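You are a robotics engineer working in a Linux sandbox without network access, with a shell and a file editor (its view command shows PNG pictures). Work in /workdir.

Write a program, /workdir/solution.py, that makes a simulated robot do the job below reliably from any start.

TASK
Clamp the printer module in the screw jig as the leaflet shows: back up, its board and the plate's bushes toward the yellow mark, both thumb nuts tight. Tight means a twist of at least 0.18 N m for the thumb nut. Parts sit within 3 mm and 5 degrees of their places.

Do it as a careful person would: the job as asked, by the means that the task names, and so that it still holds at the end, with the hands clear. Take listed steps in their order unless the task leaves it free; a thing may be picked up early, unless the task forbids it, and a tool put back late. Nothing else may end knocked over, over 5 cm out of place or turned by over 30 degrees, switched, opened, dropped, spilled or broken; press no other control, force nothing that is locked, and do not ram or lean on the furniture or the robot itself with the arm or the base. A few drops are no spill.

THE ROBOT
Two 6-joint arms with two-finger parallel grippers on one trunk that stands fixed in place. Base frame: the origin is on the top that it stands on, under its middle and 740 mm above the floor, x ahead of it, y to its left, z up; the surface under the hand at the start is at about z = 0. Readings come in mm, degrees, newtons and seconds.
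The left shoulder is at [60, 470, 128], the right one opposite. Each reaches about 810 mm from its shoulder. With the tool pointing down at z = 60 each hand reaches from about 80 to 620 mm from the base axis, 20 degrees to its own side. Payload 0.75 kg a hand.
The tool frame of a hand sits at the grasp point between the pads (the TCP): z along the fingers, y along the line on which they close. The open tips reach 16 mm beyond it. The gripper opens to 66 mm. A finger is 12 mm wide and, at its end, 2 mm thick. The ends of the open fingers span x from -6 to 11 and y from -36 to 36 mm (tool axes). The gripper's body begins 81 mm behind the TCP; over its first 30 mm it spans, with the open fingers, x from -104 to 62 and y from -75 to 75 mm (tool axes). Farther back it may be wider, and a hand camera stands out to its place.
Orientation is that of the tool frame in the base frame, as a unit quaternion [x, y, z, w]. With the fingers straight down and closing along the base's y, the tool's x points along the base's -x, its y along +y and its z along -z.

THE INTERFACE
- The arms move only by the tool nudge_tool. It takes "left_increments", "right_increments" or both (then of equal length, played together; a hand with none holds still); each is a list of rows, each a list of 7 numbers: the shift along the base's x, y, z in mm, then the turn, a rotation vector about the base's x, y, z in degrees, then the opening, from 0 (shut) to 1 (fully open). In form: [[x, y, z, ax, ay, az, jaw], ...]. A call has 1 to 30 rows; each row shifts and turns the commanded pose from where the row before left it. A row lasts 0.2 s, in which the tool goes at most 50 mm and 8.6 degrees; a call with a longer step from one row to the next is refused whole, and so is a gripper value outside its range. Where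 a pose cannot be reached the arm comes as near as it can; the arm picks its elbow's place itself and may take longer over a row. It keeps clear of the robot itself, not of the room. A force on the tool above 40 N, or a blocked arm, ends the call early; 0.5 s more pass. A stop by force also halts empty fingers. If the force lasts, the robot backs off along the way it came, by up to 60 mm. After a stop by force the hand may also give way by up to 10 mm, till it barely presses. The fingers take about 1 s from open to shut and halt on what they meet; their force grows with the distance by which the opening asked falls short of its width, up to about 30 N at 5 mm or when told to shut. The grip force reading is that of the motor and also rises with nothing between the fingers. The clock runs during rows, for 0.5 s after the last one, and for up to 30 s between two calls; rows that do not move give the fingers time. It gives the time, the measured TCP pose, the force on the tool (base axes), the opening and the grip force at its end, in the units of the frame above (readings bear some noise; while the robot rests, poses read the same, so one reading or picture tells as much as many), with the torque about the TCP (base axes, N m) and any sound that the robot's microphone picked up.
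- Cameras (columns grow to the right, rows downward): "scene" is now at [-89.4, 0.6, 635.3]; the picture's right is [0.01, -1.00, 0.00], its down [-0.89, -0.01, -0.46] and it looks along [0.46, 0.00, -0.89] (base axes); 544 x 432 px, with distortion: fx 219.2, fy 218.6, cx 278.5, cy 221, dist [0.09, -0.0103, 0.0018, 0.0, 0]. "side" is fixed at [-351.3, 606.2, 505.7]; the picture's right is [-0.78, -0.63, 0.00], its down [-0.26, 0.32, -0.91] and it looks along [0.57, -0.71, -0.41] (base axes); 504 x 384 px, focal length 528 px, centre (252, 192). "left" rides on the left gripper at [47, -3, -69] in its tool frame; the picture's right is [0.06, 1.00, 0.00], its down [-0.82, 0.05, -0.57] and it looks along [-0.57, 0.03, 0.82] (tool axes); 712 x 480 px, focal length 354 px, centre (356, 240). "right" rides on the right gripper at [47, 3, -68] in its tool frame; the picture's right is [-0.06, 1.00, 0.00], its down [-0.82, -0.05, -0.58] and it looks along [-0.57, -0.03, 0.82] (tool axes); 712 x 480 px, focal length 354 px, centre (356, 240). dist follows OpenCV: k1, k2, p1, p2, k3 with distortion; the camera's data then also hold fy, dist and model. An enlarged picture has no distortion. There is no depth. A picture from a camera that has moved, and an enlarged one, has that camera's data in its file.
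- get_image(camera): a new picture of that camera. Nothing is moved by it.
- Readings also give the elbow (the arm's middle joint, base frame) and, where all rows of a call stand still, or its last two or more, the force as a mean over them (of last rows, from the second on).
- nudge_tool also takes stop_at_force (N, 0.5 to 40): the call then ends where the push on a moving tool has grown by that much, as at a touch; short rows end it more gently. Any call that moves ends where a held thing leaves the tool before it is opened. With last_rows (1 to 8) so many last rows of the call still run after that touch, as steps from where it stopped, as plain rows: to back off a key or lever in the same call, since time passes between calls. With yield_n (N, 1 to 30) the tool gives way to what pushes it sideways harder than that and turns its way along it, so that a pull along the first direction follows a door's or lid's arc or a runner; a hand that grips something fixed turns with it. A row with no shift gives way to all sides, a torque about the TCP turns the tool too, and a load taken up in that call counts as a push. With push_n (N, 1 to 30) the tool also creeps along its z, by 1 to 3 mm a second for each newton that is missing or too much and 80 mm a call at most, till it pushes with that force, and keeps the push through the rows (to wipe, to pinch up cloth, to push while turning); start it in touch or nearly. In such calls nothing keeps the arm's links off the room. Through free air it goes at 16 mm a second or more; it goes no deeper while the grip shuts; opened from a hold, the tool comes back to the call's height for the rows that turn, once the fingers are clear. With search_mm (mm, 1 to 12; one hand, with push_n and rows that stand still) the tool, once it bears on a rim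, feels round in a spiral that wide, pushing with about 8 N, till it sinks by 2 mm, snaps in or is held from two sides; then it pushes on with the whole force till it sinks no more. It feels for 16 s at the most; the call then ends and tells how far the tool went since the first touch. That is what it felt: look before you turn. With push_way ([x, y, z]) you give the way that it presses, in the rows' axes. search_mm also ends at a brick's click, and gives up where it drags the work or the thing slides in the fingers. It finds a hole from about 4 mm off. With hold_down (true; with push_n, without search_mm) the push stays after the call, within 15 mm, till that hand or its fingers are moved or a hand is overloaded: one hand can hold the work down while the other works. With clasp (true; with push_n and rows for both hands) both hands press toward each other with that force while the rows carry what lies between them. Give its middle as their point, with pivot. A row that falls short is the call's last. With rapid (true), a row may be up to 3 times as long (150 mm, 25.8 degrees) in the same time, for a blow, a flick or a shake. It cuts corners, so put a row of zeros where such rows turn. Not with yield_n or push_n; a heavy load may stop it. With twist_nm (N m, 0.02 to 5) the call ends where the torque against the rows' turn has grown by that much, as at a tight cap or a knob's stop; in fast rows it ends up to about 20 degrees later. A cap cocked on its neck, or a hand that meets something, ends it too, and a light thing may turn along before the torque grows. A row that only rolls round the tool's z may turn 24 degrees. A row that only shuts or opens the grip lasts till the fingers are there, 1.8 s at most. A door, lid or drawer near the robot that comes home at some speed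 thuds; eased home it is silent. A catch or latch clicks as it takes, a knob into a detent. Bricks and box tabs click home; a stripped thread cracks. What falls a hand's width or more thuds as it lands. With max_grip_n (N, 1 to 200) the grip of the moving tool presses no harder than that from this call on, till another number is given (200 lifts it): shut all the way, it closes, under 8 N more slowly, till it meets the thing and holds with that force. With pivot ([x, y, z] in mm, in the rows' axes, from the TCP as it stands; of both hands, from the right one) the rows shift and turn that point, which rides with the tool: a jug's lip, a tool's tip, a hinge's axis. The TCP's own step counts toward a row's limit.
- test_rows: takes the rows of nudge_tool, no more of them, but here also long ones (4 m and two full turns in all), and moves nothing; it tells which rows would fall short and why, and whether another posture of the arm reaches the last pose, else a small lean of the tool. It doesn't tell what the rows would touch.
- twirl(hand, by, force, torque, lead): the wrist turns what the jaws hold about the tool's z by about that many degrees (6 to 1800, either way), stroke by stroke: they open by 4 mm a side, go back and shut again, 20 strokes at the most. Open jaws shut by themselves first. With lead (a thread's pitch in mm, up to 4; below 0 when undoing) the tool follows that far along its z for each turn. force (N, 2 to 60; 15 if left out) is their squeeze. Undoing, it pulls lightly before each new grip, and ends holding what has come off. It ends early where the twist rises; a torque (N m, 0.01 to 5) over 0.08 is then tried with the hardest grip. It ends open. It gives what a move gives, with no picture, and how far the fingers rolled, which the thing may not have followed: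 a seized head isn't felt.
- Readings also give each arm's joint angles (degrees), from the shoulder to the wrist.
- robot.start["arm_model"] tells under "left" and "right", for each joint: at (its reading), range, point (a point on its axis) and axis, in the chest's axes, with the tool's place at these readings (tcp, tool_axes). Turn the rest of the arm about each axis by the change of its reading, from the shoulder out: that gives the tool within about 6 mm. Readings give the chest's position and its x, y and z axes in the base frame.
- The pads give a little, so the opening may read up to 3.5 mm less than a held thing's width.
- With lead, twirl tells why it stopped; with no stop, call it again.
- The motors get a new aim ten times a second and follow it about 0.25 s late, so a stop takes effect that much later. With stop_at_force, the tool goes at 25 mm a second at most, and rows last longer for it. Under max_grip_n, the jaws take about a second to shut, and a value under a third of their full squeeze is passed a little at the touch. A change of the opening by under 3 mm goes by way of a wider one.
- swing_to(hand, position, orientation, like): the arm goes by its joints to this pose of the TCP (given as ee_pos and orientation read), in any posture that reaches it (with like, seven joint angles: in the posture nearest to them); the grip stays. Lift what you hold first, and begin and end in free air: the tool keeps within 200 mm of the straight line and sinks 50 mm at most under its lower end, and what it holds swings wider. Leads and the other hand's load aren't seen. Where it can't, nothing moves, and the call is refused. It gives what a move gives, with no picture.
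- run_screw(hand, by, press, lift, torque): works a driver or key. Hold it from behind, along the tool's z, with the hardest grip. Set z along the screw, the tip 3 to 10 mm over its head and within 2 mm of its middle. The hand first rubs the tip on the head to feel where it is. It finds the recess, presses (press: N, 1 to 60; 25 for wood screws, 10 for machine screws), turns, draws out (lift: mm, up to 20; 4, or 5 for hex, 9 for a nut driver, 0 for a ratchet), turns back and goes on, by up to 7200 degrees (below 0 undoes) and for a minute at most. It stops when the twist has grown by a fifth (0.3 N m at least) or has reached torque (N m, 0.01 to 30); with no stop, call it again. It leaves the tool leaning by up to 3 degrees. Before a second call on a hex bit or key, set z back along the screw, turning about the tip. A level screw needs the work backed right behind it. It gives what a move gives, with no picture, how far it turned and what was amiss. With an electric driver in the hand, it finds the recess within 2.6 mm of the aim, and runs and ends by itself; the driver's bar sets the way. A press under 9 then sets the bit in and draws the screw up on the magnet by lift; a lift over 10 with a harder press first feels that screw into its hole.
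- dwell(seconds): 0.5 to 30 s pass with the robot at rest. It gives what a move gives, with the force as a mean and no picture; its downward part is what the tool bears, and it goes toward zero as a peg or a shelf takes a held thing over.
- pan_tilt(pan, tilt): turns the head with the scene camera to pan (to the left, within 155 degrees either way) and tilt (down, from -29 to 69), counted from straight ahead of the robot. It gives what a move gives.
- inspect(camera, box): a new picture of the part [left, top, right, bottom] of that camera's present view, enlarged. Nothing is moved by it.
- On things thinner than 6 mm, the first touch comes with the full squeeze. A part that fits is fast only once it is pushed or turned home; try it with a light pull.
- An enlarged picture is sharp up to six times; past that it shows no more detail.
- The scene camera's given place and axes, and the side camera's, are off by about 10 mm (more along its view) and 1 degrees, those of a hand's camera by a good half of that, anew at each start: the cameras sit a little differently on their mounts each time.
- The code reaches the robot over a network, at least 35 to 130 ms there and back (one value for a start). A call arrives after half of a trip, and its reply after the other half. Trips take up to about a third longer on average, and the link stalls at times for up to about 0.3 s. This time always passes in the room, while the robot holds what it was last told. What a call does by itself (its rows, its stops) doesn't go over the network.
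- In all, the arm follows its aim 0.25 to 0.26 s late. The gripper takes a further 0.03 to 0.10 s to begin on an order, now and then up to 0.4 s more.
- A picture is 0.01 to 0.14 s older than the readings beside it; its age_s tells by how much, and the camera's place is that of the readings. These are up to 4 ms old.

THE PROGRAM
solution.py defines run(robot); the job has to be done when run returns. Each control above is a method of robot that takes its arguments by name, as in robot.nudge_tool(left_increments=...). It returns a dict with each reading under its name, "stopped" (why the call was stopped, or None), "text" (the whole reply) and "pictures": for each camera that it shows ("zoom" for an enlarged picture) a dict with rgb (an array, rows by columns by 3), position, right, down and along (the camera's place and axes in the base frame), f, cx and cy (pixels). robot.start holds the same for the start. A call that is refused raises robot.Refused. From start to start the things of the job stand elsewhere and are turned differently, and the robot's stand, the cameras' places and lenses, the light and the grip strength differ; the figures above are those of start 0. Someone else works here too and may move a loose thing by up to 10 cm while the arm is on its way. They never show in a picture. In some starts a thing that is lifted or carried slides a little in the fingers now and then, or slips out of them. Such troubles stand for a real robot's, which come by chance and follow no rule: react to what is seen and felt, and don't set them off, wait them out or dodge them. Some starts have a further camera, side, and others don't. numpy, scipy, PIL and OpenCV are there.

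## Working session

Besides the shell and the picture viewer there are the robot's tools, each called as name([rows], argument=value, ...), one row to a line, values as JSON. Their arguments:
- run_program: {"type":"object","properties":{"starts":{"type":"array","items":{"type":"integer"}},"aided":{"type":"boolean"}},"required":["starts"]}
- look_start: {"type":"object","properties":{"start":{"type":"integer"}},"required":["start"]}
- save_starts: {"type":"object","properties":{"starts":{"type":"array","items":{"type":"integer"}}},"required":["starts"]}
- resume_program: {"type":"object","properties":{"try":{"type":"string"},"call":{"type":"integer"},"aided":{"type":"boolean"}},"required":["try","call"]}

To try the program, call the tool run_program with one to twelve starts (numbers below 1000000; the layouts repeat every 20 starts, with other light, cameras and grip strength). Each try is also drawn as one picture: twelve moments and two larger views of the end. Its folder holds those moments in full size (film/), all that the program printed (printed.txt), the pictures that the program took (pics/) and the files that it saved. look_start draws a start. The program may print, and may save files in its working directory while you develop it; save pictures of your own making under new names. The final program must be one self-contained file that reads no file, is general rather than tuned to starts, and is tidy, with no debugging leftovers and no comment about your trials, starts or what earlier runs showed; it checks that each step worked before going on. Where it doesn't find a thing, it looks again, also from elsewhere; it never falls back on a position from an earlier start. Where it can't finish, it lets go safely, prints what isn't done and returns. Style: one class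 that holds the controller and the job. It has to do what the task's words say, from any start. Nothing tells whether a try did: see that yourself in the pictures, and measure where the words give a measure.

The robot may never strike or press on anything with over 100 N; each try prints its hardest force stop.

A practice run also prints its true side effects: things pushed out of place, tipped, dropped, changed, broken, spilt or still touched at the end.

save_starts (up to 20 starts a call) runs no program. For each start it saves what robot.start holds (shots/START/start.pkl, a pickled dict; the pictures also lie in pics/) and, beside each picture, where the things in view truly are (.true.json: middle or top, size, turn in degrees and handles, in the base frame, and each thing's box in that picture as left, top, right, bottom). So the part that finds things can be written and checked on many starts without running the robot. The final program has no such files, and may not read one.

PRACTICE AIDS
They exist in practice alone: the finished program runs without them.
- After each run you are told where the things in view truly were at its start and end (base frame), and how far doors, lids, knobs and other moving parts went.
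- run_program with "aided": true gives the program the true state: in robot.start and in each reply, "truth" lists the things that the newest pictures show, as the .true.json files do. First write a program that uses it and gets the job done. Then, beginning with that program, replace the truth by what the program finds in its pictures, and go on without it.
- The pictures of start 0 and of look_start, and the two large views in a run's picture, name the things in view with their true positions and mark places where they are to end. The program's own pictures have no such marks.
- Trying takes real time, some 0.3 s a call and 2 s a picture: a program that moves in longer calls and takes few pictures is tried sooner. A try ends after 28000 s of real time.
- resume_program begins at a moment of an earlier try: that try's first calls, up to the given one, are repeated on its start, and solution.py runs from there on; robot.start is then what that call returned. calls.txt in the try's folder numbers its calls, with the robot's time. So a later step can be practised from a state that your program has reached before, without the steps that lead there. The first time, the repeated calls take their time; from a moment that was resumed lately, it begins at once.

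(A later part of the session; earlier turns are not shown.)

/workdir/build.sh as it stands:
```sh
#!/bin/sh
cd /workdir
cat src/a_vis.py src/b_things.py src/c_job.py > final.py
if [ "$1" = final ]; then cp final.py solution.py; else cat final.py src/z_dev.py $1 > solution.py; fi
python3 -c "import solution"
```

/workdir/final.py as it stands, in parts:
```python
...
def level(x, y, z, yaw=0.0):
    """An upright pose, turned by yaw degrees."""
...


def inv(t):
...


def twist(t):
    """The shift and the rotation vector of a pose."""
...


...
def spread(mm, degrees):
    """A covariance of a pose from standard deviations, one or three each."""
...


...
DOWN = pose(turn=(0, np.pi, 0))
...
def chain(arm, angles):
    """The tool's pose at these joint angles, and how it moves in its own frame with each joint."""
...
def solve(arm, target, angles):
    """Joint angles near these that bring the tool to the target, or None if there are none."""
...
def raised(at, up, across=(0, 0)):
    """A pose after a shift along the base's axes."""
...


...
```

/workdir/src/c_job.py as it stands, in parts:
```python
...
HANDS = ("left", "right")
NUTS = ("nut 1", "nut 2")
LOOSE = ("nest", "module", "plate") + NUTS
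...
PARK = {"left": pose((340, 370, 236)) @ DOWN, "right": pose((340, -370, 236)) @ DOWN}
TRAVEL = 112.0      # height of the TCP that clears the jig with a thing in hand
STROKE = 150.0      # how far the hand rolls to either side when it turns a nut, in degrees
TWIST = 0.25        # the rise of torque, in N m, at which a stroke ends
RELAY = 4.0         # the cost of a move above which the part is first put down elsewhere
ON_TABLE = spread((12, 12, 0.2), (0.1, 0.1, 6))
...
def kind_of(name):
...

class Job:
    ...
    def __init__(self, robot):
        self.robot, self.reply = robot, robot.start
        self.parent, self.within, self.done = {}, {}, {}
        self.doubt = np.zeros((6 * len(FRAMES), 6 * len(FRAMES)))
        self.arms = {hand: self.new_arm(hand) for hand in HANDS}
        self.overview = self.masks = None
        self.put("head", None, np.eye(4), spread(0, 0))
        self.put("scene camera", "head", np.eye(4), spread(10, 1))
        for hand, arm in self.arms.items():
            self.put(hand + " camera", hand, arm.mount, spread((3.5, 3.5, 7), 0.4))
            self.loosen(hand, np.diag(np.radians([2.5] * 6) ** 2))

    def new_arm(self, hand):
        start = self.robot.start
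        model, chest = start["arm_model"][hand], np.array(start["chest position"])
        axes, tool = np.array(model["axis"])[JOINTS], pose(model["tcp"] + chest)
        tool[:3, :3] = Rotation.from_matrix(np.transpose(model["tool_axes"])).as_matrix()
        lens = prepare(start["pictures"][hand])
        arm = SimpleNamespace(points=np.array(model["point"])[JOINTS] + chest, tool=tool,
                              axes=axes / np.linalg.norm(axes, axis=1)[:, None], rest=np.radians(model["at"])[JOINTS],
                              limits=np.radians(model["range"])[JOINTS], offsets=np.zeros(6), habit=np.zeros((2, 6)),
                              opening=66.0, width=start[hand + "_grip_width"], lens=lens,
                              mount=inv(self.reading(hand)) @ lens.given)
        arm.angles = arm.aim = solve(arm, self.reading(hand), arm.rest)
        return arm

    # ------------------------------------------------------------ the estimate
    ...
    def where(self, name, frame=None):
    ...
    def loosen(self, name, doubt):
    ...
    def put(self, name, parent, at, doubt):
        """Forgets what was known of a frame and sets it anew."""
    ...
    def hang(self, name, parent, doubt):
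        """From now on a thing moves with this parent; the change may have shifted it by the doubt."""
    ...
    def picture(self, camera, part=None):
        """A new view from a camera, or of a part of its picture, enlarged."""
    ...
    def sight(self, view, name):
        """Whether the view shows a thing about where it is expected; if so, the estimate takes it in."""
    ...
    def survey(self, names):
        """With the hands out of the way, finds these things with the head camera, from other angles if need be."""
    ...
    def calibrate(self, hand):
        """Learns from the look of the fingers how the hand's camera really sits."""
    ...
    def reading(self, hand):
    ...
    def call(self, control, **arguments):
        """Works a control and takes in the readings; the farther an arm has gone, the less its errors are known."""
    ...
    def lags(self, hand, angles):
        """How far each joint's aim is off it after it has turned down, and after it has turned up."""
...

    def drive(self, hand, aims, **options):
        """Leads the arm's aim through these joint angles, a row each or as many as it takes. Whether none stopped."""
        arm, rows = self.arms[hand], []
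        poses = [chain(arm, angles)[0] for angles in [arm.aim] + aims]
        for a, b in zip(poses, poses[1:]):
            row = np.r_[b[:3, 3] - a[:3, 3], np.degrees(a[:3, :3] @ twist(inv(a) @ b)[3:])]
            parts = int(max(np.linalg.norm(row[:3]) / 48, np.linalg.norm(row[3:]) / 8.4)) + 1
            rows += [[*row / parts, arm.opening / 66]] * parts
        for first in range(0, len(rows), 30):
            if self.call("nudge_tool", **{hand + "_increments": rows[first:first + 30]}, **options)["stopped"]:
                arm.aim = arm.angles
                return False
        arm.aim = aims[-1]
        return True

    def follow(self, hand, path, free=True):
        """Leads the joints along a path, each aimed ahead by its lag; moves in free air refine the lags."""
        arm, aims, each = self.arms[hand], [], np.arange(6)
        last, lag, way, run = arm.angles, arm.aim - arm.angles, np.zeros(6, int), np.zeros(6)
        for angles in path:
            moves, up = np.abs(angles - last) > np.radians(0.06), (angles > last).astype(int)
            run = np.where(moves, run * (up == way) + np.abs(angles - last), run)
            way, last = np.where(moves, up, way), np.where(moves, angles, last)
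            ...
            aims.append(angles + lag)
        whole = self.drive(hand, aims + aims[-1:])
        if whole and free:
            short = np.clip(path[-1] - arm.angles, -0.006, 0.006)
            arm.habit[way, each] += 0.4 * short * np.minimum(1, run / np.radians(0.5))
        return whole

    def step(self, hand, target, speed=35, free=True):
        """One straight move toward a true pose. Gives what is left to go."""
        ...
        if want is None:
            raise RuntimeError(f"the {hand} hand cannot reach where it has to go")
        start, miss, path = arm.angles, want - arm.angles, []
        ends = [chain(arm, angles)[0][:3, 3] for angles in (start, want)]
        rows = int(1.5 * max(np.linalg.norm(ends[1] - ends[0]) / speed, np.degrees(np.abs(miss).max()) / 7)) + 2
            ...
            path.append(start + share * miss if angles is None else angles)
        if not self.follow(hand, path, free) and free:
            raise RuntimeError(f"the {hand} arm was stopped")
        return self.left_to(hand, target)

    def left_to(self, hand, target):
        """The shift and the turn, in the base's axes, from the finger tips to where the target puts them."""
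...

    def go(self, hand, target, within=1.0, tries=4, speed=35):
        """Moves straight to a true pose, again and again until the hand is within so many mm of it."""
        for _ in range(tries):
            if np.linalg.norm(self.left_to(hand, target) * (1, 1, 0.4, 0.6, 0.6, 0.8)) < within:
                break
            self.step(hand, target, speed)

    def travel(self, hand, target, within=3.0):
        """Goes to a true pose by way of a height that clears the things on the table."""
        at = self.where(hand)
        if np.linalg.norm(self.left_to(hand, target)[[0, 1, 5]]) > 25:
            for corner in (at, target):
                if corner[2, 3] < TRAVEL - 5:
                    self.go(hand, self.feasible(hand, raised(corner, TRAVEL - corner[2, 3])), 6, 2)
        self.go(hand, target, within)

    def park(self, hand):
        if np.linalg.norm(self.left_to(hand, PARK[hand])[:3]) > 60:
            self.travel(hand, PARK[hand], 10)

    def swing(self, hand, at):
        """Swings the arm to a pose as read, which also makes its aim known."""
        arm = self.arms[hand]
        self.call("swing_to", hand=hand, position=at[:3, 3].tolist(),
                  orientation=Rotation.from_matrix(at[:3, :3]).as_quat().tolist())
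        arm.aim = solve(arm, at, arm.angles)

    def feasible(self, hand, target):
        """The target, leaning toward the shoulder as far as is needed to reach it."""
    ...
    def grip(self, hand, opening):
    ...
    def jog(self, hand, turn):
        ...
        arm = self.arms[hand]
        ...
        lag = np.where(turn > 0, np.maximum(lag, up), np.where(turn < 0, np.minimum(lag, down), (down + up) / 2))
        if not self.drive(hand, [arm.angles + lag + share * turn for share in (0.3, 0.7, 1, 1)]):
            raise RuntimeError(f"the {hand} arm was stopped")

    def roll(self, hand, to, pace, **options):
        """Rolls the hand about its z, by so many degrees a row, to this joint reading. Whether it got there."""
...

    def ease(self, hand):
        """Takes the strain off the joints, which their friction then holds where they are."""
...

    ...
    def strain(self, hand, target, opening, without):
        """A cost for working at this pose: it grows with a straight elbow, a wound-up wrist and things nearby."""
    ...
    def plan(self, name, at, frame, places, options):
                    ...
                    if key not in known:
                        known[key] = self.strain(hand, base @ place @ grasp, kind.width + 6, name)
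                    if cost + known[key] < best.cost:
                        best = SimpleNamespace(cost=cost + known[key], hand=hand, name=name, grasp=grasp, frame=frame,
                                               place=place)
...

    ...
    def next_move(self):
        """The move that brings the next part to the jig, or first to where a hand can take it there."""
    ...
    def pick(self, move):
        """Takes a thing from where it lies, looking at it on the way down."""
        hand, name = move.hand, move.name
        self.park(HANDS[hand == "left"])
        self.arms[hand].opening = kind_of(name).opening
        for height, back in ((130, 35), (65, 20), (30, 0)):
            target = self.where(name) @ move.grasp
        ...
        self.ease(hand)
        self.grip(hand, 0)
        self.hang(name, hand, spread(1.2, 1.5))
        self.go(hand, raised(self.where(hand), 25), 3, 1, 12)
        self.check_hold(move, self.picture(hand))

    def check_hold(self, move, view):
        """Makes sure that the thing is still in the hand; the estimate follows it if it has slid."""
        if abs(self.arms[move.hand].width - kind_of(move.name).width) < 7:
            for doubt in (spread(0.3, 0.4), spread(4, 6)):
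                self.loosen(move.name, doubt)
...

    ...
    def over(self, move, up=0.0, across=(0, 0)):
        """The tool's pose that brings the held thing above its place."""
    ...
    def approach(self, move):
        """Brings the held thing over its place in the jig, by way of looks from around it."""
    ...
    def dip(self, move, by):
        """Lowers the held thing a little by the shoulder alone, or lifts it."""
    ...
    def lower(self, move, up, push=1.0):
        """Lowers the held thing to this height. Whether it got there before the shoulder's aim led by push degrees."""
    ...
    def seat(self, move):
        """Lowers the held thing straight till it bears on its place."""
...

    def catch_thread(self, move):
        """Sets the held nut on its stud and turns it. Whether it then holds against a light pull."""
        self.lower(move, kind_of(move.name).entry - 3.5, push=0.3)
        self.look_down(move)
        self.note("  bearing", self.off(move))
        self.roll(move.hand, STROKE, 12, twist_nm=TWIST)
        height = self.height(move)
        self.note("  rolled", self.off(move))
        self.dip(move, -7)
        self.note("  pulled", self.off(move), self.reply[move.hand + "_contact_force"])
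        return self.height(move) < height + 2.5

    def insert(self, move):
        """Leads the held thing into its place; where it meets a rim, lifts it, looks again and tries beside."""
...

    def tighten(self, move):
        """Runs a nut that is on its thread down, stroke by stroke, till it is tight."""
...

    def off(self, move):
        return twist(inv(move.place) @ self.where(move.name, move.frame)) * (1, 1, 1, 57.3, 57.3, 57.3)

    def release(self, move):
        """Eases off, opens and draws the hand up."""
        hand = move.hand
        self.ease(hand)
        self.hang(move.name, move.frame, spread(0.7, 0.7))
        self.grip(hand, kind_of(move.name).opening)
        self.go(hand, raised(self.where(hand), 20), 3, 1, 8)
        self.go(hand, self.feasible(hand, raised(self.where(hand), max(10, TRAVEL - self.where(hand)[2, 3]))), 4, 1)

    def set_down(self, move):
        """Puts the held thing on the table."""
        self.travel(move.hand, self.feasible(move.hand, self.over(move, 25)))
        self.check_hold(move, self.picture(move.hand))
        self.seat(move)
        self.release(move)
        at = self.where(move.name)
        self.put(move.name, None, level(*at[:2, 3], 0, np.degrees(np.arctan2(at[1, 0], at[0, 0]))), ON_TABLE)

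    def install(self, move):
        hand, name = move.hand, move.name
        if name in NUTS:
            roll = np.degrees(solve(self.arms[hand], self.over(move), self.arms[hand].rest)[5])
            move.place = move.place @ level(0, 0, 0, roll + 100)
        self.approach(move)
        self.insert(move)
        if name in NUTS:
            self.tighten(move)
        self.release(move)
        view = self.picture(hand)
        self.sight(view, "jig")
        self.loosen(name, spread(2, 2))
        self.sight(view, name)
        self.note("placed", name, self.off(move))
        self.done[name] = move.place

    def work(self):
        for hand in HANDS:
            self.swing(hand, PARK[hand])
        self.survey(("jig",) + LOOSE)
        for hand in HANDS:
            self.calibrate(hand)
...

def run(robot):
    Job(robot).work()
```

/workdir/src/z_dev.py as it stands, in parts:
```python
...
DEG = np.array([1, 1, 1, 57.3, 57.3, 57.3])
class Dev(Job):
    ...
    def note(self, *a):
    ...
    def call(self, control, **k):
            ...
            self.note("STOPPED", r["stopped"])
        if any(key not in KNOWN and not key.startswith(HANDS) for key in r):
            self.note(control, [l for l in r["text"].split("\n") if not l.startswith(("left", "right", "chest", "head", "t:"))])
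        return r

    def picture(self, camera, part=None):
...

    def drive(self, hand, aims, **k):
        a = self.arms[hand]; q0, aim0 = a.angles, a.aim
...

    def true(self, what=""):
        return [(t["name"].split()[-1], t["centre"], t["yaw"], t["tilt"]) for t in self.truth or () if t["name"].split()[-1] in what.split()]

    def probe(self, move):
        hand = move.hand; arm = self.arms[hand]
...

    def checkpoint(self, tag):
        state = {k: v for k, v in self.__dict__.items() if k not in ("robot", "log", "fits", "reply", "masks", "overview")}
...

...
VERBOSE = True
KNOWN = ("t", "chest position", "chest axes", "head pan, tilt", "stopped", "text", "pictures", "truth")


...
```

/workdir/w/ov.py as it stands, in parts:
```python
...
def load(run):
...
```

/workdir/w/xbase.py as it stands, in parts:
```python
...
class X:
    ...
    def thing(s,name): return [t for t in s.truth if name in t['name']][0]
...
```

```bash
cd /workdir; cat > w/lg.py <<'EOF'
import pickle, numpy as np, sys
np.set_printoptions(precision=1, suppress=True, linewidth=220)
L = pickle.load(open(f"runs/{sys.argv[1]}/log.pkl","rb"))["log"]
a, b = int(sys.argv[2]), int(sys.argv[3])
for e in L:
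    if a <= e["n"] <= b:
        h = e.get("hand") or ("left" if "left_increments" in e["k"] else "right")
        rows = np.array(e["k"].get(h + "_increments", [[0]*7]))
        r = e["r"]
        print(e["n"], h[0], len(rows), "sum", rows.sum(0)[:6], "q", np.array(r[h + "_joint angles"]), "aim", np.degrees(e["aim"]) if "aim" in e else "", "p", r[h + "_ee_pos"],
              [l for l in r["text"].split("\n") if not l.startswith(("left_", "right_", "chest", "head", "t:", "stops so"))])
EOF
python3 w/lg.py 012_start3 305 341; echo; python3 w/lg.py 012_start0 314 330
```

```text
305 r 2 sum [-11.4   5.7  13.9  -0.   -0.5   2.6] q [65.6 27.2  0.  80.1 -1.1 77.  71.4] aim [65.1 25.6 80.2  0.  76.5 71.1] p [254.4, -51.3, 79.1] ["right joints allow a turn about the tool's z of: [100.0, -240.0]"]
306 r 2 sum [0. 0. 0. 0. 0. 0.] q [65.7 27.2  0.  79.7 -1.6 77.5 71.4] aim [65.1 25.6 80.2  0.  76.5 71.1] p [254.8, -51.5, 81.2] ["right joints allow a turn about the tool's z of: [100.0, -240.0]"]
307 r 6 sum [-0.   0.3 34.2  0.7 -0.3  0. ] q [65.8 26.1  0.  75.9 -1.6 82.2 71.2] aim [65.1 23.5 76.8  0.1 81.2 71. ] p [255.2, -48.9, 109.7] ["right joints allow a turn about the tool's z of: [100.0, -240.0]"]
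308 r 3 sum [ 0.6  1.3 17.8  0.2 -0.1  0.3] q [65.8 25.7  0.  73.2 -1.6 85.3 70.9] aim [65.1 23.1 74.1  0.1 84.1 70.8] p [255.8, -47.6, 127.3] ["right joints allow a turn about the tool's z of: [100.0, -240.0]"]
310 r 19 sum [ 95.1 -24.3  12.8   2.2   3.2  67.3] q [53.7 28.2  0.  62.8  1.1 89.3 -8.9] aim [53.3 28.9 62.2  1.3 90.  -8.4] p [349.2, -70.5, 159.2] ["right joints allow a turn about the tool's z of: [180.0, -160.0]"]
312 r 6 sum [  9.2  10.2 -68.8  -0.7   0.1  -0.9] q [53.6 33.2  0.  67.   1.2 80.4 -8.9] aim [53.3 34.3 66.4  1.  81.2 -7.7] p [358.0, -59.4, 93.9] ["right joints allow a turn about the tool's z of: [180.0, -160.0]"]
314 r 5 sum [  7.1  21.8 -34.5   0.1  -0.1   0.3] q [53.8 40.   0.  62.6  1.  78.7 -8.4] aim [54.1 40.7 61.5  1.  79.3 -7.2] p [368.4, -42.9, 53.9] ["right joints allow a turn about the tool's z of: [180.0, -160.0]"]
316 r 4 sum [ 1.3  2.4 -6.4  0.3 -0.2 -0.4] q [53.9 40.4  0.  62.5  1.  77.3 -8.3] aim [54.1 41.4 61.6  1.  78.2 -6.8] p [370.3, -38.3, 51.1] ["right joints allow a turn about the tool's z of: [180.0, -160.0]"]
317 r 3 sum [ 0.9 -5.5 -6.  -0.6  0.7 -0.7] q [53.7 40.8  0.  62.7  1.3 77.2 -7.9] aim [53.6 41.5 62.5  1.2 78.  -6.7] p [370.3, -39.4, 46.9] ["right joints allow a turn about the tool's z of: [180.0, -160.0]"]
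318 r 3 sum [ 0.  -0.7 -1.2 -0.3 -0.1 -0. ] q [53.7 40.9  0.  62.9  1.1 77.3 -7.7] aim [53.6 41.7 62.5  1.  78.1 -6.5] p [370.1, -41.2, 44.5] ["right joints allow a turn about the tool's z of: [180.0, -160.0]"]
319 r 6 sum [ -3.6   1.3 -23.1  -0.3   0.2   0.2] q [53.8 42.1  0.  64.8  1.1 74.5 -7.7] aim [54.  43.2 64.3  0.9 75.2 -6.4] p [368.4, -41.9, 24.4] ["right joints allow a turn about the tool's z of: [180.0, -160.0]"]
320 r 3 sum [ 1.7  1.8  1.1  0.3 -0.2 -0.2] q [53.9 42.4  0.  64.8  1.  74.5 -7.6] aim [54.  43.3 63.8  1.  75.1 -6.3] p [368.0, -42.2, 21.3] ["right joints allow a turn about the tool's z of: [180.0, -160.0]"]
321 r 2 sum [ 1.4  0.4 15.6  1.2 -0.8  0.7] q [53.9 42.4  0.  64.8  1.1 74.3 -7.9] aim [53.9 41.4 64.2  1.  75.2 -7.1] p [368.3, -41.8, 21.2] ["right joints allow a turn about the tool's z of: [180.0, -160.0]"]
322 r 2 sum [0. 0. 0. 0. 0. 0.] q [53.9 42.3  0.  65.   1.  74.  -8.1] aim [53.9 41.4 64.2  1.  75.2 -7.1] p [368.5, -41.6, 21.3] ["right joints allow a turn about the tool's z of: [180.0, -160.0]"]
323 r 6 sum [ 1.9  2.7 42.8  2.  -1.5  0.1] q [53.8 39.4  0.  63.8  1.1 76.9 -8.1] aim [53.9 37.9 62.2  1.  78.2 -7.1] p [368.6, -41.6, 53.3] ["right joints allow a turn about the tool's z of: [180.0, -160.0]"]
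325 r 5 sum [-2.4 -3.2 65.9  0.8 -0.6  0.2] q [53.8 36.7  0.  56.1  1.1 86.5 -8. ] aim [53.9 34.6 55.4  1.  87.3 -7.1] p [369.1, -40.9, 118.4] ["right joints allow a turn about the tool's z of: [180.0, -160.0]"]
326 r 22 sum [-143.3  103.   -32.3   -1.7    3.8  110. ] q [ 71.4  53.3   0.   27.3   3.1 103.4 -99.7] aim [ 72.2  49.8  33.9   1.4  98.7 -98.6] p [228.2, 62.2, 110.2] ["right joints allow a turn about the tool's z of: [270.0, -70.0]"]
328 r 6 sum [ 71.7 -30.7  22.7   2.8  -1.8  -0.5] q [  63.9   50.     0.    32.5    2.6  100.4 -107.4] aim [  64.4   45.    38.5    0.6   95.8 -106.1] p [296.0, 33.1, 115.2] ["right joints allow a turn about the tool's z of: [280.0, -60.0]"]
329 r 4 sum [-4.8  2.3  0.6  0.1 -0.2 -0.5] q [  64.1   50.     0.    32.1    2.6  100.2 -106.8] aim [  65.    44.9   38.6    0.5   95.7 -105. ] p [295.0, 35.1, 117.3] ["right joints allow a turn about the tool's z of: [280.0, -60.0]"]
330 r 4 sum [-0.7  0.4  0.6  0.1 -0.2 -0. ] q [  64.4   50.     0.    31.5    2.3  100.6 -106.6] aim [  65.2   44.7   38.8    0.4   95.6 -104.9] p [293.3, 35.9, 120.7] ["right joints allow a turn about the tool's z of: [280.0, -60.0]"]
331 r 4 sum [-0.4  0.2  0.6  0.1 -0.2 -0.1] q [  64.5   49.9    0.    33.     2.1   99.5 -106.4] aim [  65.3   44.6   38.9    0.2   95.4 -104.7] p [292.9, 36.1, 114.1] ["right joints allow a turn about the tool's z of: [280.0, -60.0]"]
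333 r 4 sum [-28.   27.8   0.9   3.9  -1.6  -0.2] q [  68.4   49.6    0.    31.7    1.7   96.  -102.4] aim [  69.    44.7   38.8    0.1   91.3 -100.8] p [265.1, 65.1, 122.8] ["right joints allow a turn about the tool's z of: [270.0, -70.0]"]
334 r 4 sum [ 0.2 -0.   0.7  0.1 -0.2 -0. ] q [  68.4   49.8    0.    30.8    1.7   96.3 -102.3] aim [  69.1   44.5   38.9   -0.1   91.1 -100.8] p [265.5, 66.2, 125.4] ["right joints allow a turn about the tool's z of: [270.0, -70.0]"]
335 r 4 sum [ 0.3 -0.1  0.7  0.  -0.3  1.3] q [  68.4   49.5    0.    33.7    1.7   94.9 -103.9] aim [  69.1   44.4   39.    -0.2   91.  -102.1] p [264.5, 63.7, 113.8] ["right joints allow a turn about the tool's z of: [270.0, -70.0]"]
336 r 4 sum [ 0.5 -0.1  0.7  0.1 -0.1 -1.4] q [  68.4   49.4    0.    32.8    1.4   95.3 -102.8] aim [  69.1   44.3   39.2   -0.3   90.9 -100.8] p [266.0, 64.4, 118.7] ["right joints allow a turn about the tool's z of: [270.0, -70.0]"]
338 r 5 sum [  0.4   0.1 -49.4  -7.    2.6  -0.1] q [  68.5   58.6    0.    20.7    1.2  103.4 -102. ] aim [  69.1   54.2   29.7   -0.4   98.  -100.7] p [265.9, 64.0, 89.6] ["right joints allow a turn about the tool's z of: [270.0, -70.0]"]
339 r 5 sum [ 7.9 -2.2 36.4  3.6 -1.5  0.7] q [  68.5   59.1    0.    17.1    1.3  105.8 -102.3] aim [  68.3   49.8   31.1   -0.5   97.  -102.1] p [265.9, 63.9, 103.1] ['right hand out of reach, approached as far as the arm can: row 1 (row 1: the arm is stretched; short by 13.0 mm and 1.0 degrees)', "right joints allow a turn about the tool's z of: [270.0, -70.0]"]
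340 r 5 sum [ 0.4 -0.   0.7  0.1 -0.1  0. ] q [  68.5   59.1    0.    15.5    1.3  106.8 -102.3] aim [  68.3   49.7   31.3   -0.6   96.9 -102.2] p [266.0, 63.7, 111.2] ['right hand out of reach, approached as far as the arm can: row 1 (row 1: the arm is stretched; short by 9.0 mm and 1.0 degrees)', "right joints allow a turn about the tool's z of: [270.0, -70.0]"]

314 l 3 sum [-0.3 -4.5  4.8 -0.5 -0.3 -0.3] q [64.7 22.2  0.  86.4 -2.  68.  49.1] aim [64.8 21.9 86.1 -2.4 67.9 49.1] p [264.7, 52.9, 87.9] ["left joints allow a turn about the tool's z of: [220.0, -120.0]"]
316 l 4 sum [ 0.8  0.2  8.4 -1.4 -0.5  0.2] q [64.7 22.2  0.  86.4 -2.  67.8 49.2] aim [64.6 20.5 86.6 -2.2 67.2 49.1] p [264.9, 52.0, 87.9] ["left joints allow a turn about the tool's z of: [220.0, -120.0]"]
317 l 4 sum [ -0.8   1.3 -15.6   1.8   0.9   0. ] q [64.7 22.6  0.  86.4 -1.9 67.7 49.1] aim [64.6 22.4 86.6 -2.1 67.3 49.1] p [264.4, 51.8, 84.9] ["left joints allow a turn about the tool's z of: [220.0, -120.0]"]
318 l 4 sum [-0.6 -0.  -4.6  0.3  0.3 -0. ] q [64.7 22.8  0.  86.5 -2.  67.7 49.1] aim [64.6 22.9 86.7 -2.  67.2 49.1] p [264.9, 52.7, 82.8] ["left joints allow a turn about the tool's z of: [220.0, -120.0]"]
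320 l 9 sum [   0.     0.     0.     5.4   -3.8 -100.7] q [ 65.   22.9   0.   86.4  -1.9  67.8 -51.1] aim  p [261.9, 51.4, 82.4] ["left joints allow a turn about the tool's z of: [120.0, -220.0]"]
321 l 22 sum [ -1.5  -2.8  33.2 -11.6   9.5 158. ] q [ 64.9  21.3   0.   87.   -1.7  67.5 106.7] aim [ 64.9  18.8  86.7  -1.9  67.3 -51.2] p [261.6, 52.0, 93.1] ["left joints allow a turn about the tool's z of: [280.0, -60.0]"]
322 l 20 sum [ -0.8   1.7  -8.  -11.8  15.  156.8] q [ 64.8  21.    0.   87.1  -1.9  67.2 175.3] aim [ 64.8  19.5  87.2  -1.7  67.1 106.7] p [263.0, 51.9, 95.0] ['left hand out of reach, approached as far as the arm can: row 9 (row 9: joint 6 at its end (1 is at the shoulder); short by 2.0 mm and 6.0 degrees)', "left joints allow a turn about the tool's z of: [350.0, 0.0]"]
323 l 30 sum [  4.9  -0.  -11.9   4.7  -0.8 -43.6] q [ 64.7  21.    0.   87.1  -1.9  67.2 175.3] aim  p [263.5, 52.6, 94.9] ['left hand out of reach, approached as far as the arm can: row 1 (row 1: joint 6 at its end (1 is at the shoulder); short by 1.0 mm and 7.0 degrees)', "left joints allow a turn about the tool's z of: [350.0, 0.0]"]
324 l 7 sum [  0.2   0.1  -0.6   1.   -0.6 -13.7] q [ 64.3  20.9   0.   87.1  -0.9  67.6 161.2] aim [64.5 22.  85.7 -2.3 68.4 49.1] p [263.4, 53.6, 95.4] ["left joints allow a turn about the tool's z of: [330.0, -10.0]"]
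325 l 30 sum [-2.2 -0.8  1.  -2.3  0.2 25.7] q [ 64.2  20.9   0.   87.   -1.1  67.6 175. ] aim  p [265.4, 54.2, 95.9] ['left hand out of reach, approached as far as the arm can: row 3 (row 3: joint 6 at its end (1 is at the shoulder); short by 1.0 mm and 8.0 degrees)', "left joints allow a turn about the tool's z of: [350.0, 0.0]"]
326 l 9 sum [  0.3  -0.2  -1.4   2.   -1.4 -26.1] q [ 63.8  20.8   0.   86.5   0.   68.4 148.6] aim [64.8 22.1 85.5 -2.3 68.5 48.9] p [264.8, 54.3, 98.6] ["left joints allow a turn about the tool's z of: [320.0, -20.0]"]
327 l 30 sum [-0.1 -0.3  0.3 -1.3 -0.9  7.1] q [ 63.9  20.8   0.   86.6  -1.1  67.6 175.2] aim  p [267.7, 52.8, 98.4] ['left hand out of reach, approached as far as the arm can: row 4 (row 4: joint 6 at its end (1 is at the shoulder); short by 1.0 mm and 7.0 degrees)', "left joints allow a turn about the tool's z of: [350.0, 0.0]"]
328 l 5 sum [ 0.  -0.1 -0.7  0.6 -0.4 -7.3] q [ 63.9  20.8   0.   86.6  -0.7  67.8 167.8] aim [64.9 22.3 85.4 -2.4 68.6 48.8] p [266.8, 53.3, 98.5] ["left joints allow a turn about the tool's z of: [340.0, 0.0]"]
330 l 4 sum [-3.9  6.7 17.5 -1.9  1.6  1.3] q [ 62.9  19.    0.   87.4   1.6  68.4 167.5] aim [64.  19.2 86.6 -0.  69.4 48.5] p [264.8, 58.1, 109.1] ["left joints allow a turn about the tool's z of: [340.0, 0.0]"]
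```

```bash
cd /workdir; python3 - <<'EOF'
s = open("src/c_job.py").read()
def swap(a, b, new):
    global s
    i = s.index(a); j = s.index(b, i) if b else len(s)
    s = s[:i] + new + s[j:]
def rep(a, b):
    global s
    assert s.count(a) == 1, (a, s.count(a))
    s = s.replace(a, b)

rep('''TWIST = 0.25        # the rise of torque, in N m, at which a stroke ends
''', '''TIGHT = 0.22        # the twist that a nut has to bear, in N m
PITCH = 1.0         # of the studs' thread
''')
rep('''        self.parent, self.within, self.done = {}, {}, {}
''', '''        self.parent, self.within, self.done, self.tight = {}, {}, {}, set()
''')
rep('''        self.overview = self.masks = None
''', '''        self.overview = self.masks = self.move = None
''')
rep('''                              opening=66.0, width=start[hand + "_grip_width"], lens=lens,
''', '''                              opening=66.0, width=start[hand + "_grip_width"], lens=lens, aim_known=False,
''')
rep('''        arm.angles = arm.aim = solve(arm, self.reading(hand), arm.rest)
''', '''        arm.angles = arm.aim = solve(arm, self.reading(hand), arm.rest)
        arm.sense = np.sign(chain(arm, arm.angles)[1][5, 5])
''')

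swap("    def drive(self, hand, aims, **options):", "    def follow(self", '''    def nudge(self, hand, rows, aim, **options):
        """Plays rows that lead the arm's aim to these joint angles. Whether nothing stopped them."""
        arm = self.arms[hand]
        for first in range(0, len(rows), 30):
            part = [[*row, arm.opening / 66] for row in rows[first:first + 30]]
            reply = self.call("nudge_tool", **{hand + "_increments": part}, **options)
            arm.aim_known &= not reply["stopped"] and "out of reach" not in reply["text"]
            if reply["stopped"]:
                arm.aim = arm.angles
                return False
        arm.aim = aim
        return True

    def drive(self, hand, aims):
        """Leads the arm's aim through these joint angles, a row each or as many as it takes."""
        arm, rows = self.arms[hand], []
        poses = [chain(arm, angles)[0] for angles in [arm.aim] + aims]
        for a, b in zip(poses, poses[1:]):
            row = np.r_[b[:3, 3] - a[:3, 3], np.degrees(a[:3, :3] @ twist(inv(a) @ b)[3:])]
            parts = int(max(np.linalg.norm(row[:3]) / 48, np.linalg.norm(row[3:]) / 8.4)) + 1
            rows += [row / parts] * parts
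        if not self.nudge(hand, rows, aims[-1]):
            raise RuntimeError(f"the {hand} arm was stopped")

''')
rep('''        whole = self.drive(hand, aims + aims[-1:])
        if whole and free:
''', '''        self.drive(hand, aims + aims[-1:])
        if free and arm.aim_known:
''')
rep('''np.minimum(1, run / np.radians(0.5))
        return whole
''', '''np.minimum(1, run / np.radians(0.5))
''')
rep('''        start, miss, path = arm.angles, want - arm.angles, []
''', '''        if not arm.aim_known and self.where(hand)[2, 3] > TRAVEL - 12:
            self.swing(hand, chain(arm, arm.angles + self.lags(hand, arm.angles).mean(0))[0])
        start, miss, path = arm.angles, want - arm.angles, []
''')
rep('''        if not self.follow(hand, path, free) and free:
            raise RuntimeError(f"the {hand} arm was stopped")
''', '''        self.follow(hand, path, free)
''')
swap("    def go(self, hand", "    def park(self", '''    def go(self, hand, target, within=1.0, tries=4, speed=35):
        """Moves straight to a true pose, again and again until the hand is within so many mm of it."""
        for n in range(tries + 1):
            miss = np.linalg.norm(self.left_to(hand, target) * (1, 1, 0.4, 0.6, 0.6, 0.8))
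            if miss < within or n == tries:
                break
            self.step(hand, target, speed)
        if miss > within + 5 and tries > 1:
            self.arms[hand].aim_known = False
            raise RuntimeError(f"the {hand} hand does not get where it has to go")

    def rise(self, hand):
        """Draws the hand straight up, slowly at first, to a height that clears everything."""
        for up, speed in ((20, 8), (TRAVEL, 35)):
            at = self.where(hand)
            if at[2, 3] < TRAVEL - 5:
                self.step(hand, self.feasible(hand, raised(at, min(up, TRAVEL - at[2, 3]))), speed)

    def travel(self, hand, target, within=3.0):
        """Goes to a true pose by way of a height that clears the things on the table."""
        if np.linalg.norm(self.left_to(hand, target)[[0, 1, 5]]) > 25:
            self.rise(hand)
            if target[2, 3] < TRAVEL - 5:
                self.go(hand, self.feasible(hand, raised(target, TRAVEL - target[2, 3])), 6, 2)
        self.go(hand, target, within)

''')
rep('''        self.call("swing_to", hand=hand, position=at[:3, 3].tolist(),
                  orientation=Rotation.from_matrix(at[:3, :3]).as_quat().tolist())
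        arm.aim = solve(arm, at, arm.angles)
''', '''        self.call("swing_to", hand=hand, position=at[:3, 3].tolist(), like=self.reply[hand + "_joint angles"],
                  orientation=Rotation.from_matrix(at[:3, :3]).as_quat().tolist())
        arm.aim_known = not self.reply["stopped"]
        arm.aim = solve(arm, at, arm.angles) if arm.aim_known else arm.angles
''')
rep('''        if not self.drive(hand, [arm.angles + lag + share * turn for share in (0.3, 0.7, 1, 1)]):
            raise RuntimeError(f"the {hand} arm was stopped")
''', '''        self.drive(hand, [arm.angles + lag + share * turn for share in (0.3, 0.7, 1, 1)])
''')
swap("    def roll(self, hand, to", "    def ease(self", '''    def wound(self, hand):
        """How far the hand's aim is rolled about its z, in degrees."""
        return self.arms[hand].sense * np.degrees(self.arms[hand].aim[5])

    def roll(self, hand, to, pace, **options):
        """Rolls the hand about its z, by so many degrees a row, till it is wound so far. Whether it got there."""
        arm, by = self.arms[hand], to - self.wound(hand)
        rows = int(abs(by) / pace) + 1
        row = np.r_[0, 0, 0, chain(arm, arm.aim)[0][:3, 2] * by / rows]
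        return self.nudge(hand, [row] * rows, np.r_[arm.aim[:5], arm.sense * np.radians(to)], **options)

''')
rep('''                        known[key] = self.strain(hand, base @ place @ grasp, kind.width + 6, name)
''', '''                        known[key] = self.strain(hand, base @ place @ grasp, kind.width + 6, name)
                        known[key] *= 1.5 if frame else 1
''')
rep('''        self.park(HANDS[hand == "left"])
        self.arms[hand].opening = kind_of(name).opening
''', '''        self.park(HANDS[hand == "left"])
        self.arms[hand].opening, self.move = kind_of(name).opening, move
''')
rep('''        self.grip(hand, 0)
        self.hang(name, hand, spread(1.2, 1.5))
''', '''        move.origin = self.where(name)
        self.hang(name, hand, spread(1.2, 1.5))
        self.grip(hand, 0)
''')
rep('''        if abs(self.arms[move.hand].width - kind_of(move.name).width) < 7:
            for doubt''', '''        if self.holds(move):
            for doubt''')
rep('''    def check_hold(self, move, view):''', '''    def holds(self, move):
        """Whether the fingers have shut on something as wide as the thing."""
        arm = self.arms[move.hand]
        return arm.opening == 0 and abs(arm.width - kind_of(move.name).width) < 7

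    def check_hold(self, move, view):''')

swap("    def catch_thread(self, move):", "    def insert(self", '''    def catch_thread(self, move):
        """Sets the held nut on its stud and turns it. Whether it then holds against a light pull."""
        self.lower(move, kind_of(move.name).entry - 3.5, push=0.3)
        self.note("  bearing", self.off(move))
        self.roll(move.hand, STROKE, 12, twist_nm=TIGHT)
        height = self.height(move)
        self.dip(move, -7)
        self.note("  pulled", self.off(move), self.reply[move.hand + "_contact_force"])
        return self.holds(move) and self.height(move) < height + 2.5

''')
swap("    def tighten(self, move):", "    def off(self", '''    def stroke(self, move):
        """Takes a nut on its stud afresh and turns it on. Whether it has come tight."""
        hand, name = move.hand, move.name
        self.grip(hand, 41)
        self.roll(hand, -STROKE, 20)
        for up in (0,) if self.arms[hand].aim_known else (TRAVEL - move.place[2, 3] - 20, 22, 0):
            view = self.picture(hand)
            if not [self.sight(view, other) for other in ("jig", "plate", name)][-1]:
                self.note("  nut unseen")
            at = self.where(hand, "jig")
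            turn = np.degrees(np.arctan2(-at[1, 0], -at[0, 0]))
            target = level(*move.place[:2, 3], move.place[2, 3] + max(self.height(move), 0) + 20 + up, turn) @ DOWN
            self.note("  regrip", self.off(move), self.left_to(hand, self.where("jig") @ target))
            self.go(hand, self.feasible(hand, self.where("jig") @ target), 2 + up / 5, 3, 10)
        self.ease(hand)
        self.grip(hand, 0)
        if not self.holds(move):
            del self.done[name]
            raise RuntimeError(f"the {name} is not on its stud")
        start = self.wound(hand)
        stopped = not self.roll(hand, STROKE, 12, twist_nm=TIGHT)
        self.within[name] = raised(self.within[name], PITCH * (start - self.wound(hand)) / 360)
        self.loosen(name, spread((0, 0, 0.3), 0))
        tight = stopped and self.height(move) < 2 and self.bears_twist(move)
        self.ease(hand)
        return tight

    def bears_twist(self, move):
        """Whether the held nut stands up to a slow further turn."""
        for _ in range(4):
            self.roll(move.hand, self.wound(move.hand) + 5, 3)
            torque = self.reading(move.hand)[:3, 2] @ self.reply[move.hand + "_torque"]
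            self.note("  twist", torque, self.height(move))
            if -torque > TIGHT:
                return True
        return False

    def tighten(self, move):
        """Runs a nut that is on its thread down, stroke by stroke, till it is tight."""
        for _ in range(12):
            if self.stroke(move):
                self.tight.add(move.name)
                break
        self.grip(move.hand, kind_of(move.name).opening)
        self.rise(move.hand)
        if move.name not in self.tight:
            raise RuntimeError(f"the {move.name} does not come tight")

''')
swap("    def release(self, move):", "def run(robot)", '''    def release(self, move):
        """Eases off, opens and draws the hand up."""
        self.ease(move.hand)
        self.hang(move.name, move.frame, spread(0.7, 0.7))
        self.grip(move.hand, kind_of(move.name).opening)
        self.rise(move.hand)

    def set_down(self, move):
        """Puts the held thing on the table."""
        self.travel(move.hand, self.feasible(move.hand, self.over(move, 25)))
        self.seat(move)
        self.release(move)
        at = self.where(move.name)
        self.put(move.name, None, level(*at[:2, 3], 0, np.degrees(np.arctan2(at[1, 0], at[0, 0]))), ON_TABLE)

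    def install(self, move):
        """Puts the held part in its place in the jig."""
        hand, name = move.hand, move.name
        self.approach(move)
        self.insert(move)
        self.release(move)
        view = self.picture(hand)
        self.sight(view, "jig")
        self.loosen(name, spread(2, 2))
        self.sight(view, name)
        self.note("placed", name, self.off(move))
        self.done[name] = move.place

    def screw_on(self, move):
        """Starts the held nut on its stud, with the wrist wound back, and tightens it."""
        arm = self.arms[move.hand]
        wound = arm.sense * np.degrees(solve(arm, self.over(move), arm.rest)[5])
        move.place = move.place @ level(0, 0, 0, wound + 100)
        self.approach(move)
        self.insert(move)
        self.ease(move.hand)
        height = kind_of(move.name).entry - 1.7
        self.put(move.name, "jig", raised(move.place, height), spread((0.2, 0.2, 0.5), 0.3))
        self.done[move.name] = move.place
        self.tighten(move)

    # ------------------------------------------------------------ the job

    def let_go(self):
        """After a setback: puts a held thing back where it was taken, and frees the hand."""
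        move = self.move
        if move is None:
            return
        if self.parent.get(move.name) == move.hand and self.holds(move):
            self.rise(move.hand)
            move.frame, move.place = None, move.origin
            self.set_down(move)
        else:
            self.ease(move.hand)
            self.grip(move.hand, kind_of(move.name).opening)
            self.rise(move.hand)

    def advance(self):
        """Does the next step of the job."""
        if any(name in self.done and name not in self.tight for name in NUTS):
            self.move.turned = True
            at = self.where("jig") @ self.move.place
            self.travel(self.move.hand, self.feasible(self.move.hand, raised(at, TRAVEL - at[2, 3]) @ self.move.grasp), 6)
            self.tighten(self.move)
            return
        self.checkpoint("")
        move = self.next_move()
        self.pick(move)
        (self.set_down if move.frame is None else self.screw_on if move.name in NUTS else self.install)(move)

    def work(self):
        for hand in HANDS:
            self.swing(hand, PARK[hand])
        self.survey(("jig",) + LOOSE)
        for hand in HANDS:
            self.calibrate(hand)
        upset = False
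        for _ in range(16):
            if len(self.tight) == len(NUTS):
                break
            try:
                if upset:
                    self.let_go()
                    self.survey([name for name in LOOSE if name not in self.done])
                self.advance()
                upset = False
            except (RuntimeError, self.robot.Refused) as trouble:
                self.note("TROUBLE", trouble)
                if "nowhere" in str(trouble) and upset:
                    break
                upset = True
        for hand in HANDS:
            self.park(hand)


''')
open("src/c_job.py", "w").write(s)

s = open("src/z_dev.py").read()
swap("    def probe(self, move):", "    def checkpoint", "")
swap("    def drive(self, hand, aims, **k):", "    def true(self", '''    def nudge(self, hand, rows, aim, **k):
        a = self.arms[hand]; q0, aim0 = a.angles, a.aim
        ok = super().nudge(hand, rows, aim, **k)
        self.log[-1].update(hand=hand, q0=q0, aim0=aim0, q=a.angles, aim=a.aim, habit=a.habit.copy(), opts=k)
        return ok

    def swing(self, hand, at):
        before = self.reading(hand)
        super().swing(hand, at)
        self.note("swing", hand, twist(inv(before) @ self.reading(hand)) * DEG)

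''')
rep('''        if any(key not in KNOWN and not key.startswith(HANDS) for key in r):
            self.note(control, [l for l in r["text"].split("\\n") if not l.startswith(("left", "right", "chest", "head", "t:"))])
''', '''        extra = [l for l in r["text"].split("\\n") if not l.startswith(("left_", "right_", "left joints", "right joints", "chest", "head", "t:", "stop"))]
        if extra:
            self.note(control, extra)
''')
s = s.replace('''KNOWN = ("t", "chest position", "chest axes", "head pan, tilt", "stopped", "text", "pictures", "truth")\n''', "")
open("src/z_dev.py", "w").write(s)
EOF
python3 - <<'EOF'
import pickle, numpy as np
from scipy.spatial.transform import Rotation as R
L = pickle.load(open("/workdir/runs/012_start0/log.pkl","rb"))["log"]
for e in L:
    if 222 <= e["n"] <= 240: print(e["n"], e["name"], e["r"]["right_torque"], R.from_quat(e["r"]["right_orientation"]).as_matrix()[:,2] @ e["r"]["right_torque"], e["r"]["right_finger_force"])
EOF
./build.sh; grep -h "grip .* 0 ->" runs/012_start*/printed.txt | awk '{print $6,$7}' | tr '\n' ';'
```

```text
222 nudge_tool [0.24, -0.05, -0.13] 0.1501516454279654 30.3
223 nudge_tool [0.26, 0.11, 0.46] -0.44579479596866023 30.2
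224 dwell [-0.12, 0.1, 0.31] -0.32405112427597954 30.3
225 dwell [-0.1, -0.04, 0.29] -0.2934479435057734 30.5
226 dwell [-0.1, -0.01, 0.23] -0.2357072952803006 29.9
228 nudge_tool [0.03, 0.11, 0.45] -0.452973929359426 30.0
229 dwell [-0.29, 0.32, 0.33] -0.3714928753269748 29.9
230 dwell [-0.26, 0.27, 0.25] -0.2862691973703012 30.1
231 dwell [-0.28, 0.27, 0.21] -0.24896855285518954 30.1
233 nudge_tool [0.02, 0.2, 0.28] -0.29192676819424523 30.0
234 dwell [-0.06, 0.22, 0.24] -0.2589976723100971 30.0
235 dwell [-0.05, 0.25, 0.2] -0.22064593229661492 30.1
236 dwell [-0.05, 0.25, 0.2] -0.22064593229661492 30.0
238 nudge_tool [0.22, 0.24, 0.33] -0.3305505580493146 29.8
239 dwell [-0.19, 0.13, 0.19] -0.21309998298758098 30.2
240 dwell [-0.2, 0.12, 0.14] -0.16318928810711894 30.6
11.5 30.3;58.1 28.9;31.0 29.8;26.1 29.9;26.2 29.9;26.7 29.3;26.0 29.9;26.2 29.4;26.4 30.1;26.2 29.6;26.2 30.4;26.2 30.2;0.1 15.6;11.5 20.6;58.5 20.5;31.5 21.4;27.2 21.6;27.0 20.8;26.5 21.3;26.4 21.3;26.6 20.7;26.5 21.1;26.3 20.9;26.6 20.9;27.4 20.8;11.4 33.0;58.8 31.7;30.9 33.1;27.0 33.3;27.0 33.4;26.6 32.9;26.2 33.3;26.5 33.0;26.0 32.8;26.3 32.9;26.2 32.8;26.8 33.2;
```

```bash
cd /workdir; sed -i '/self.move.turned = True/d' src/c_job.py; ./build.sh
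```

```text
(no output)
```

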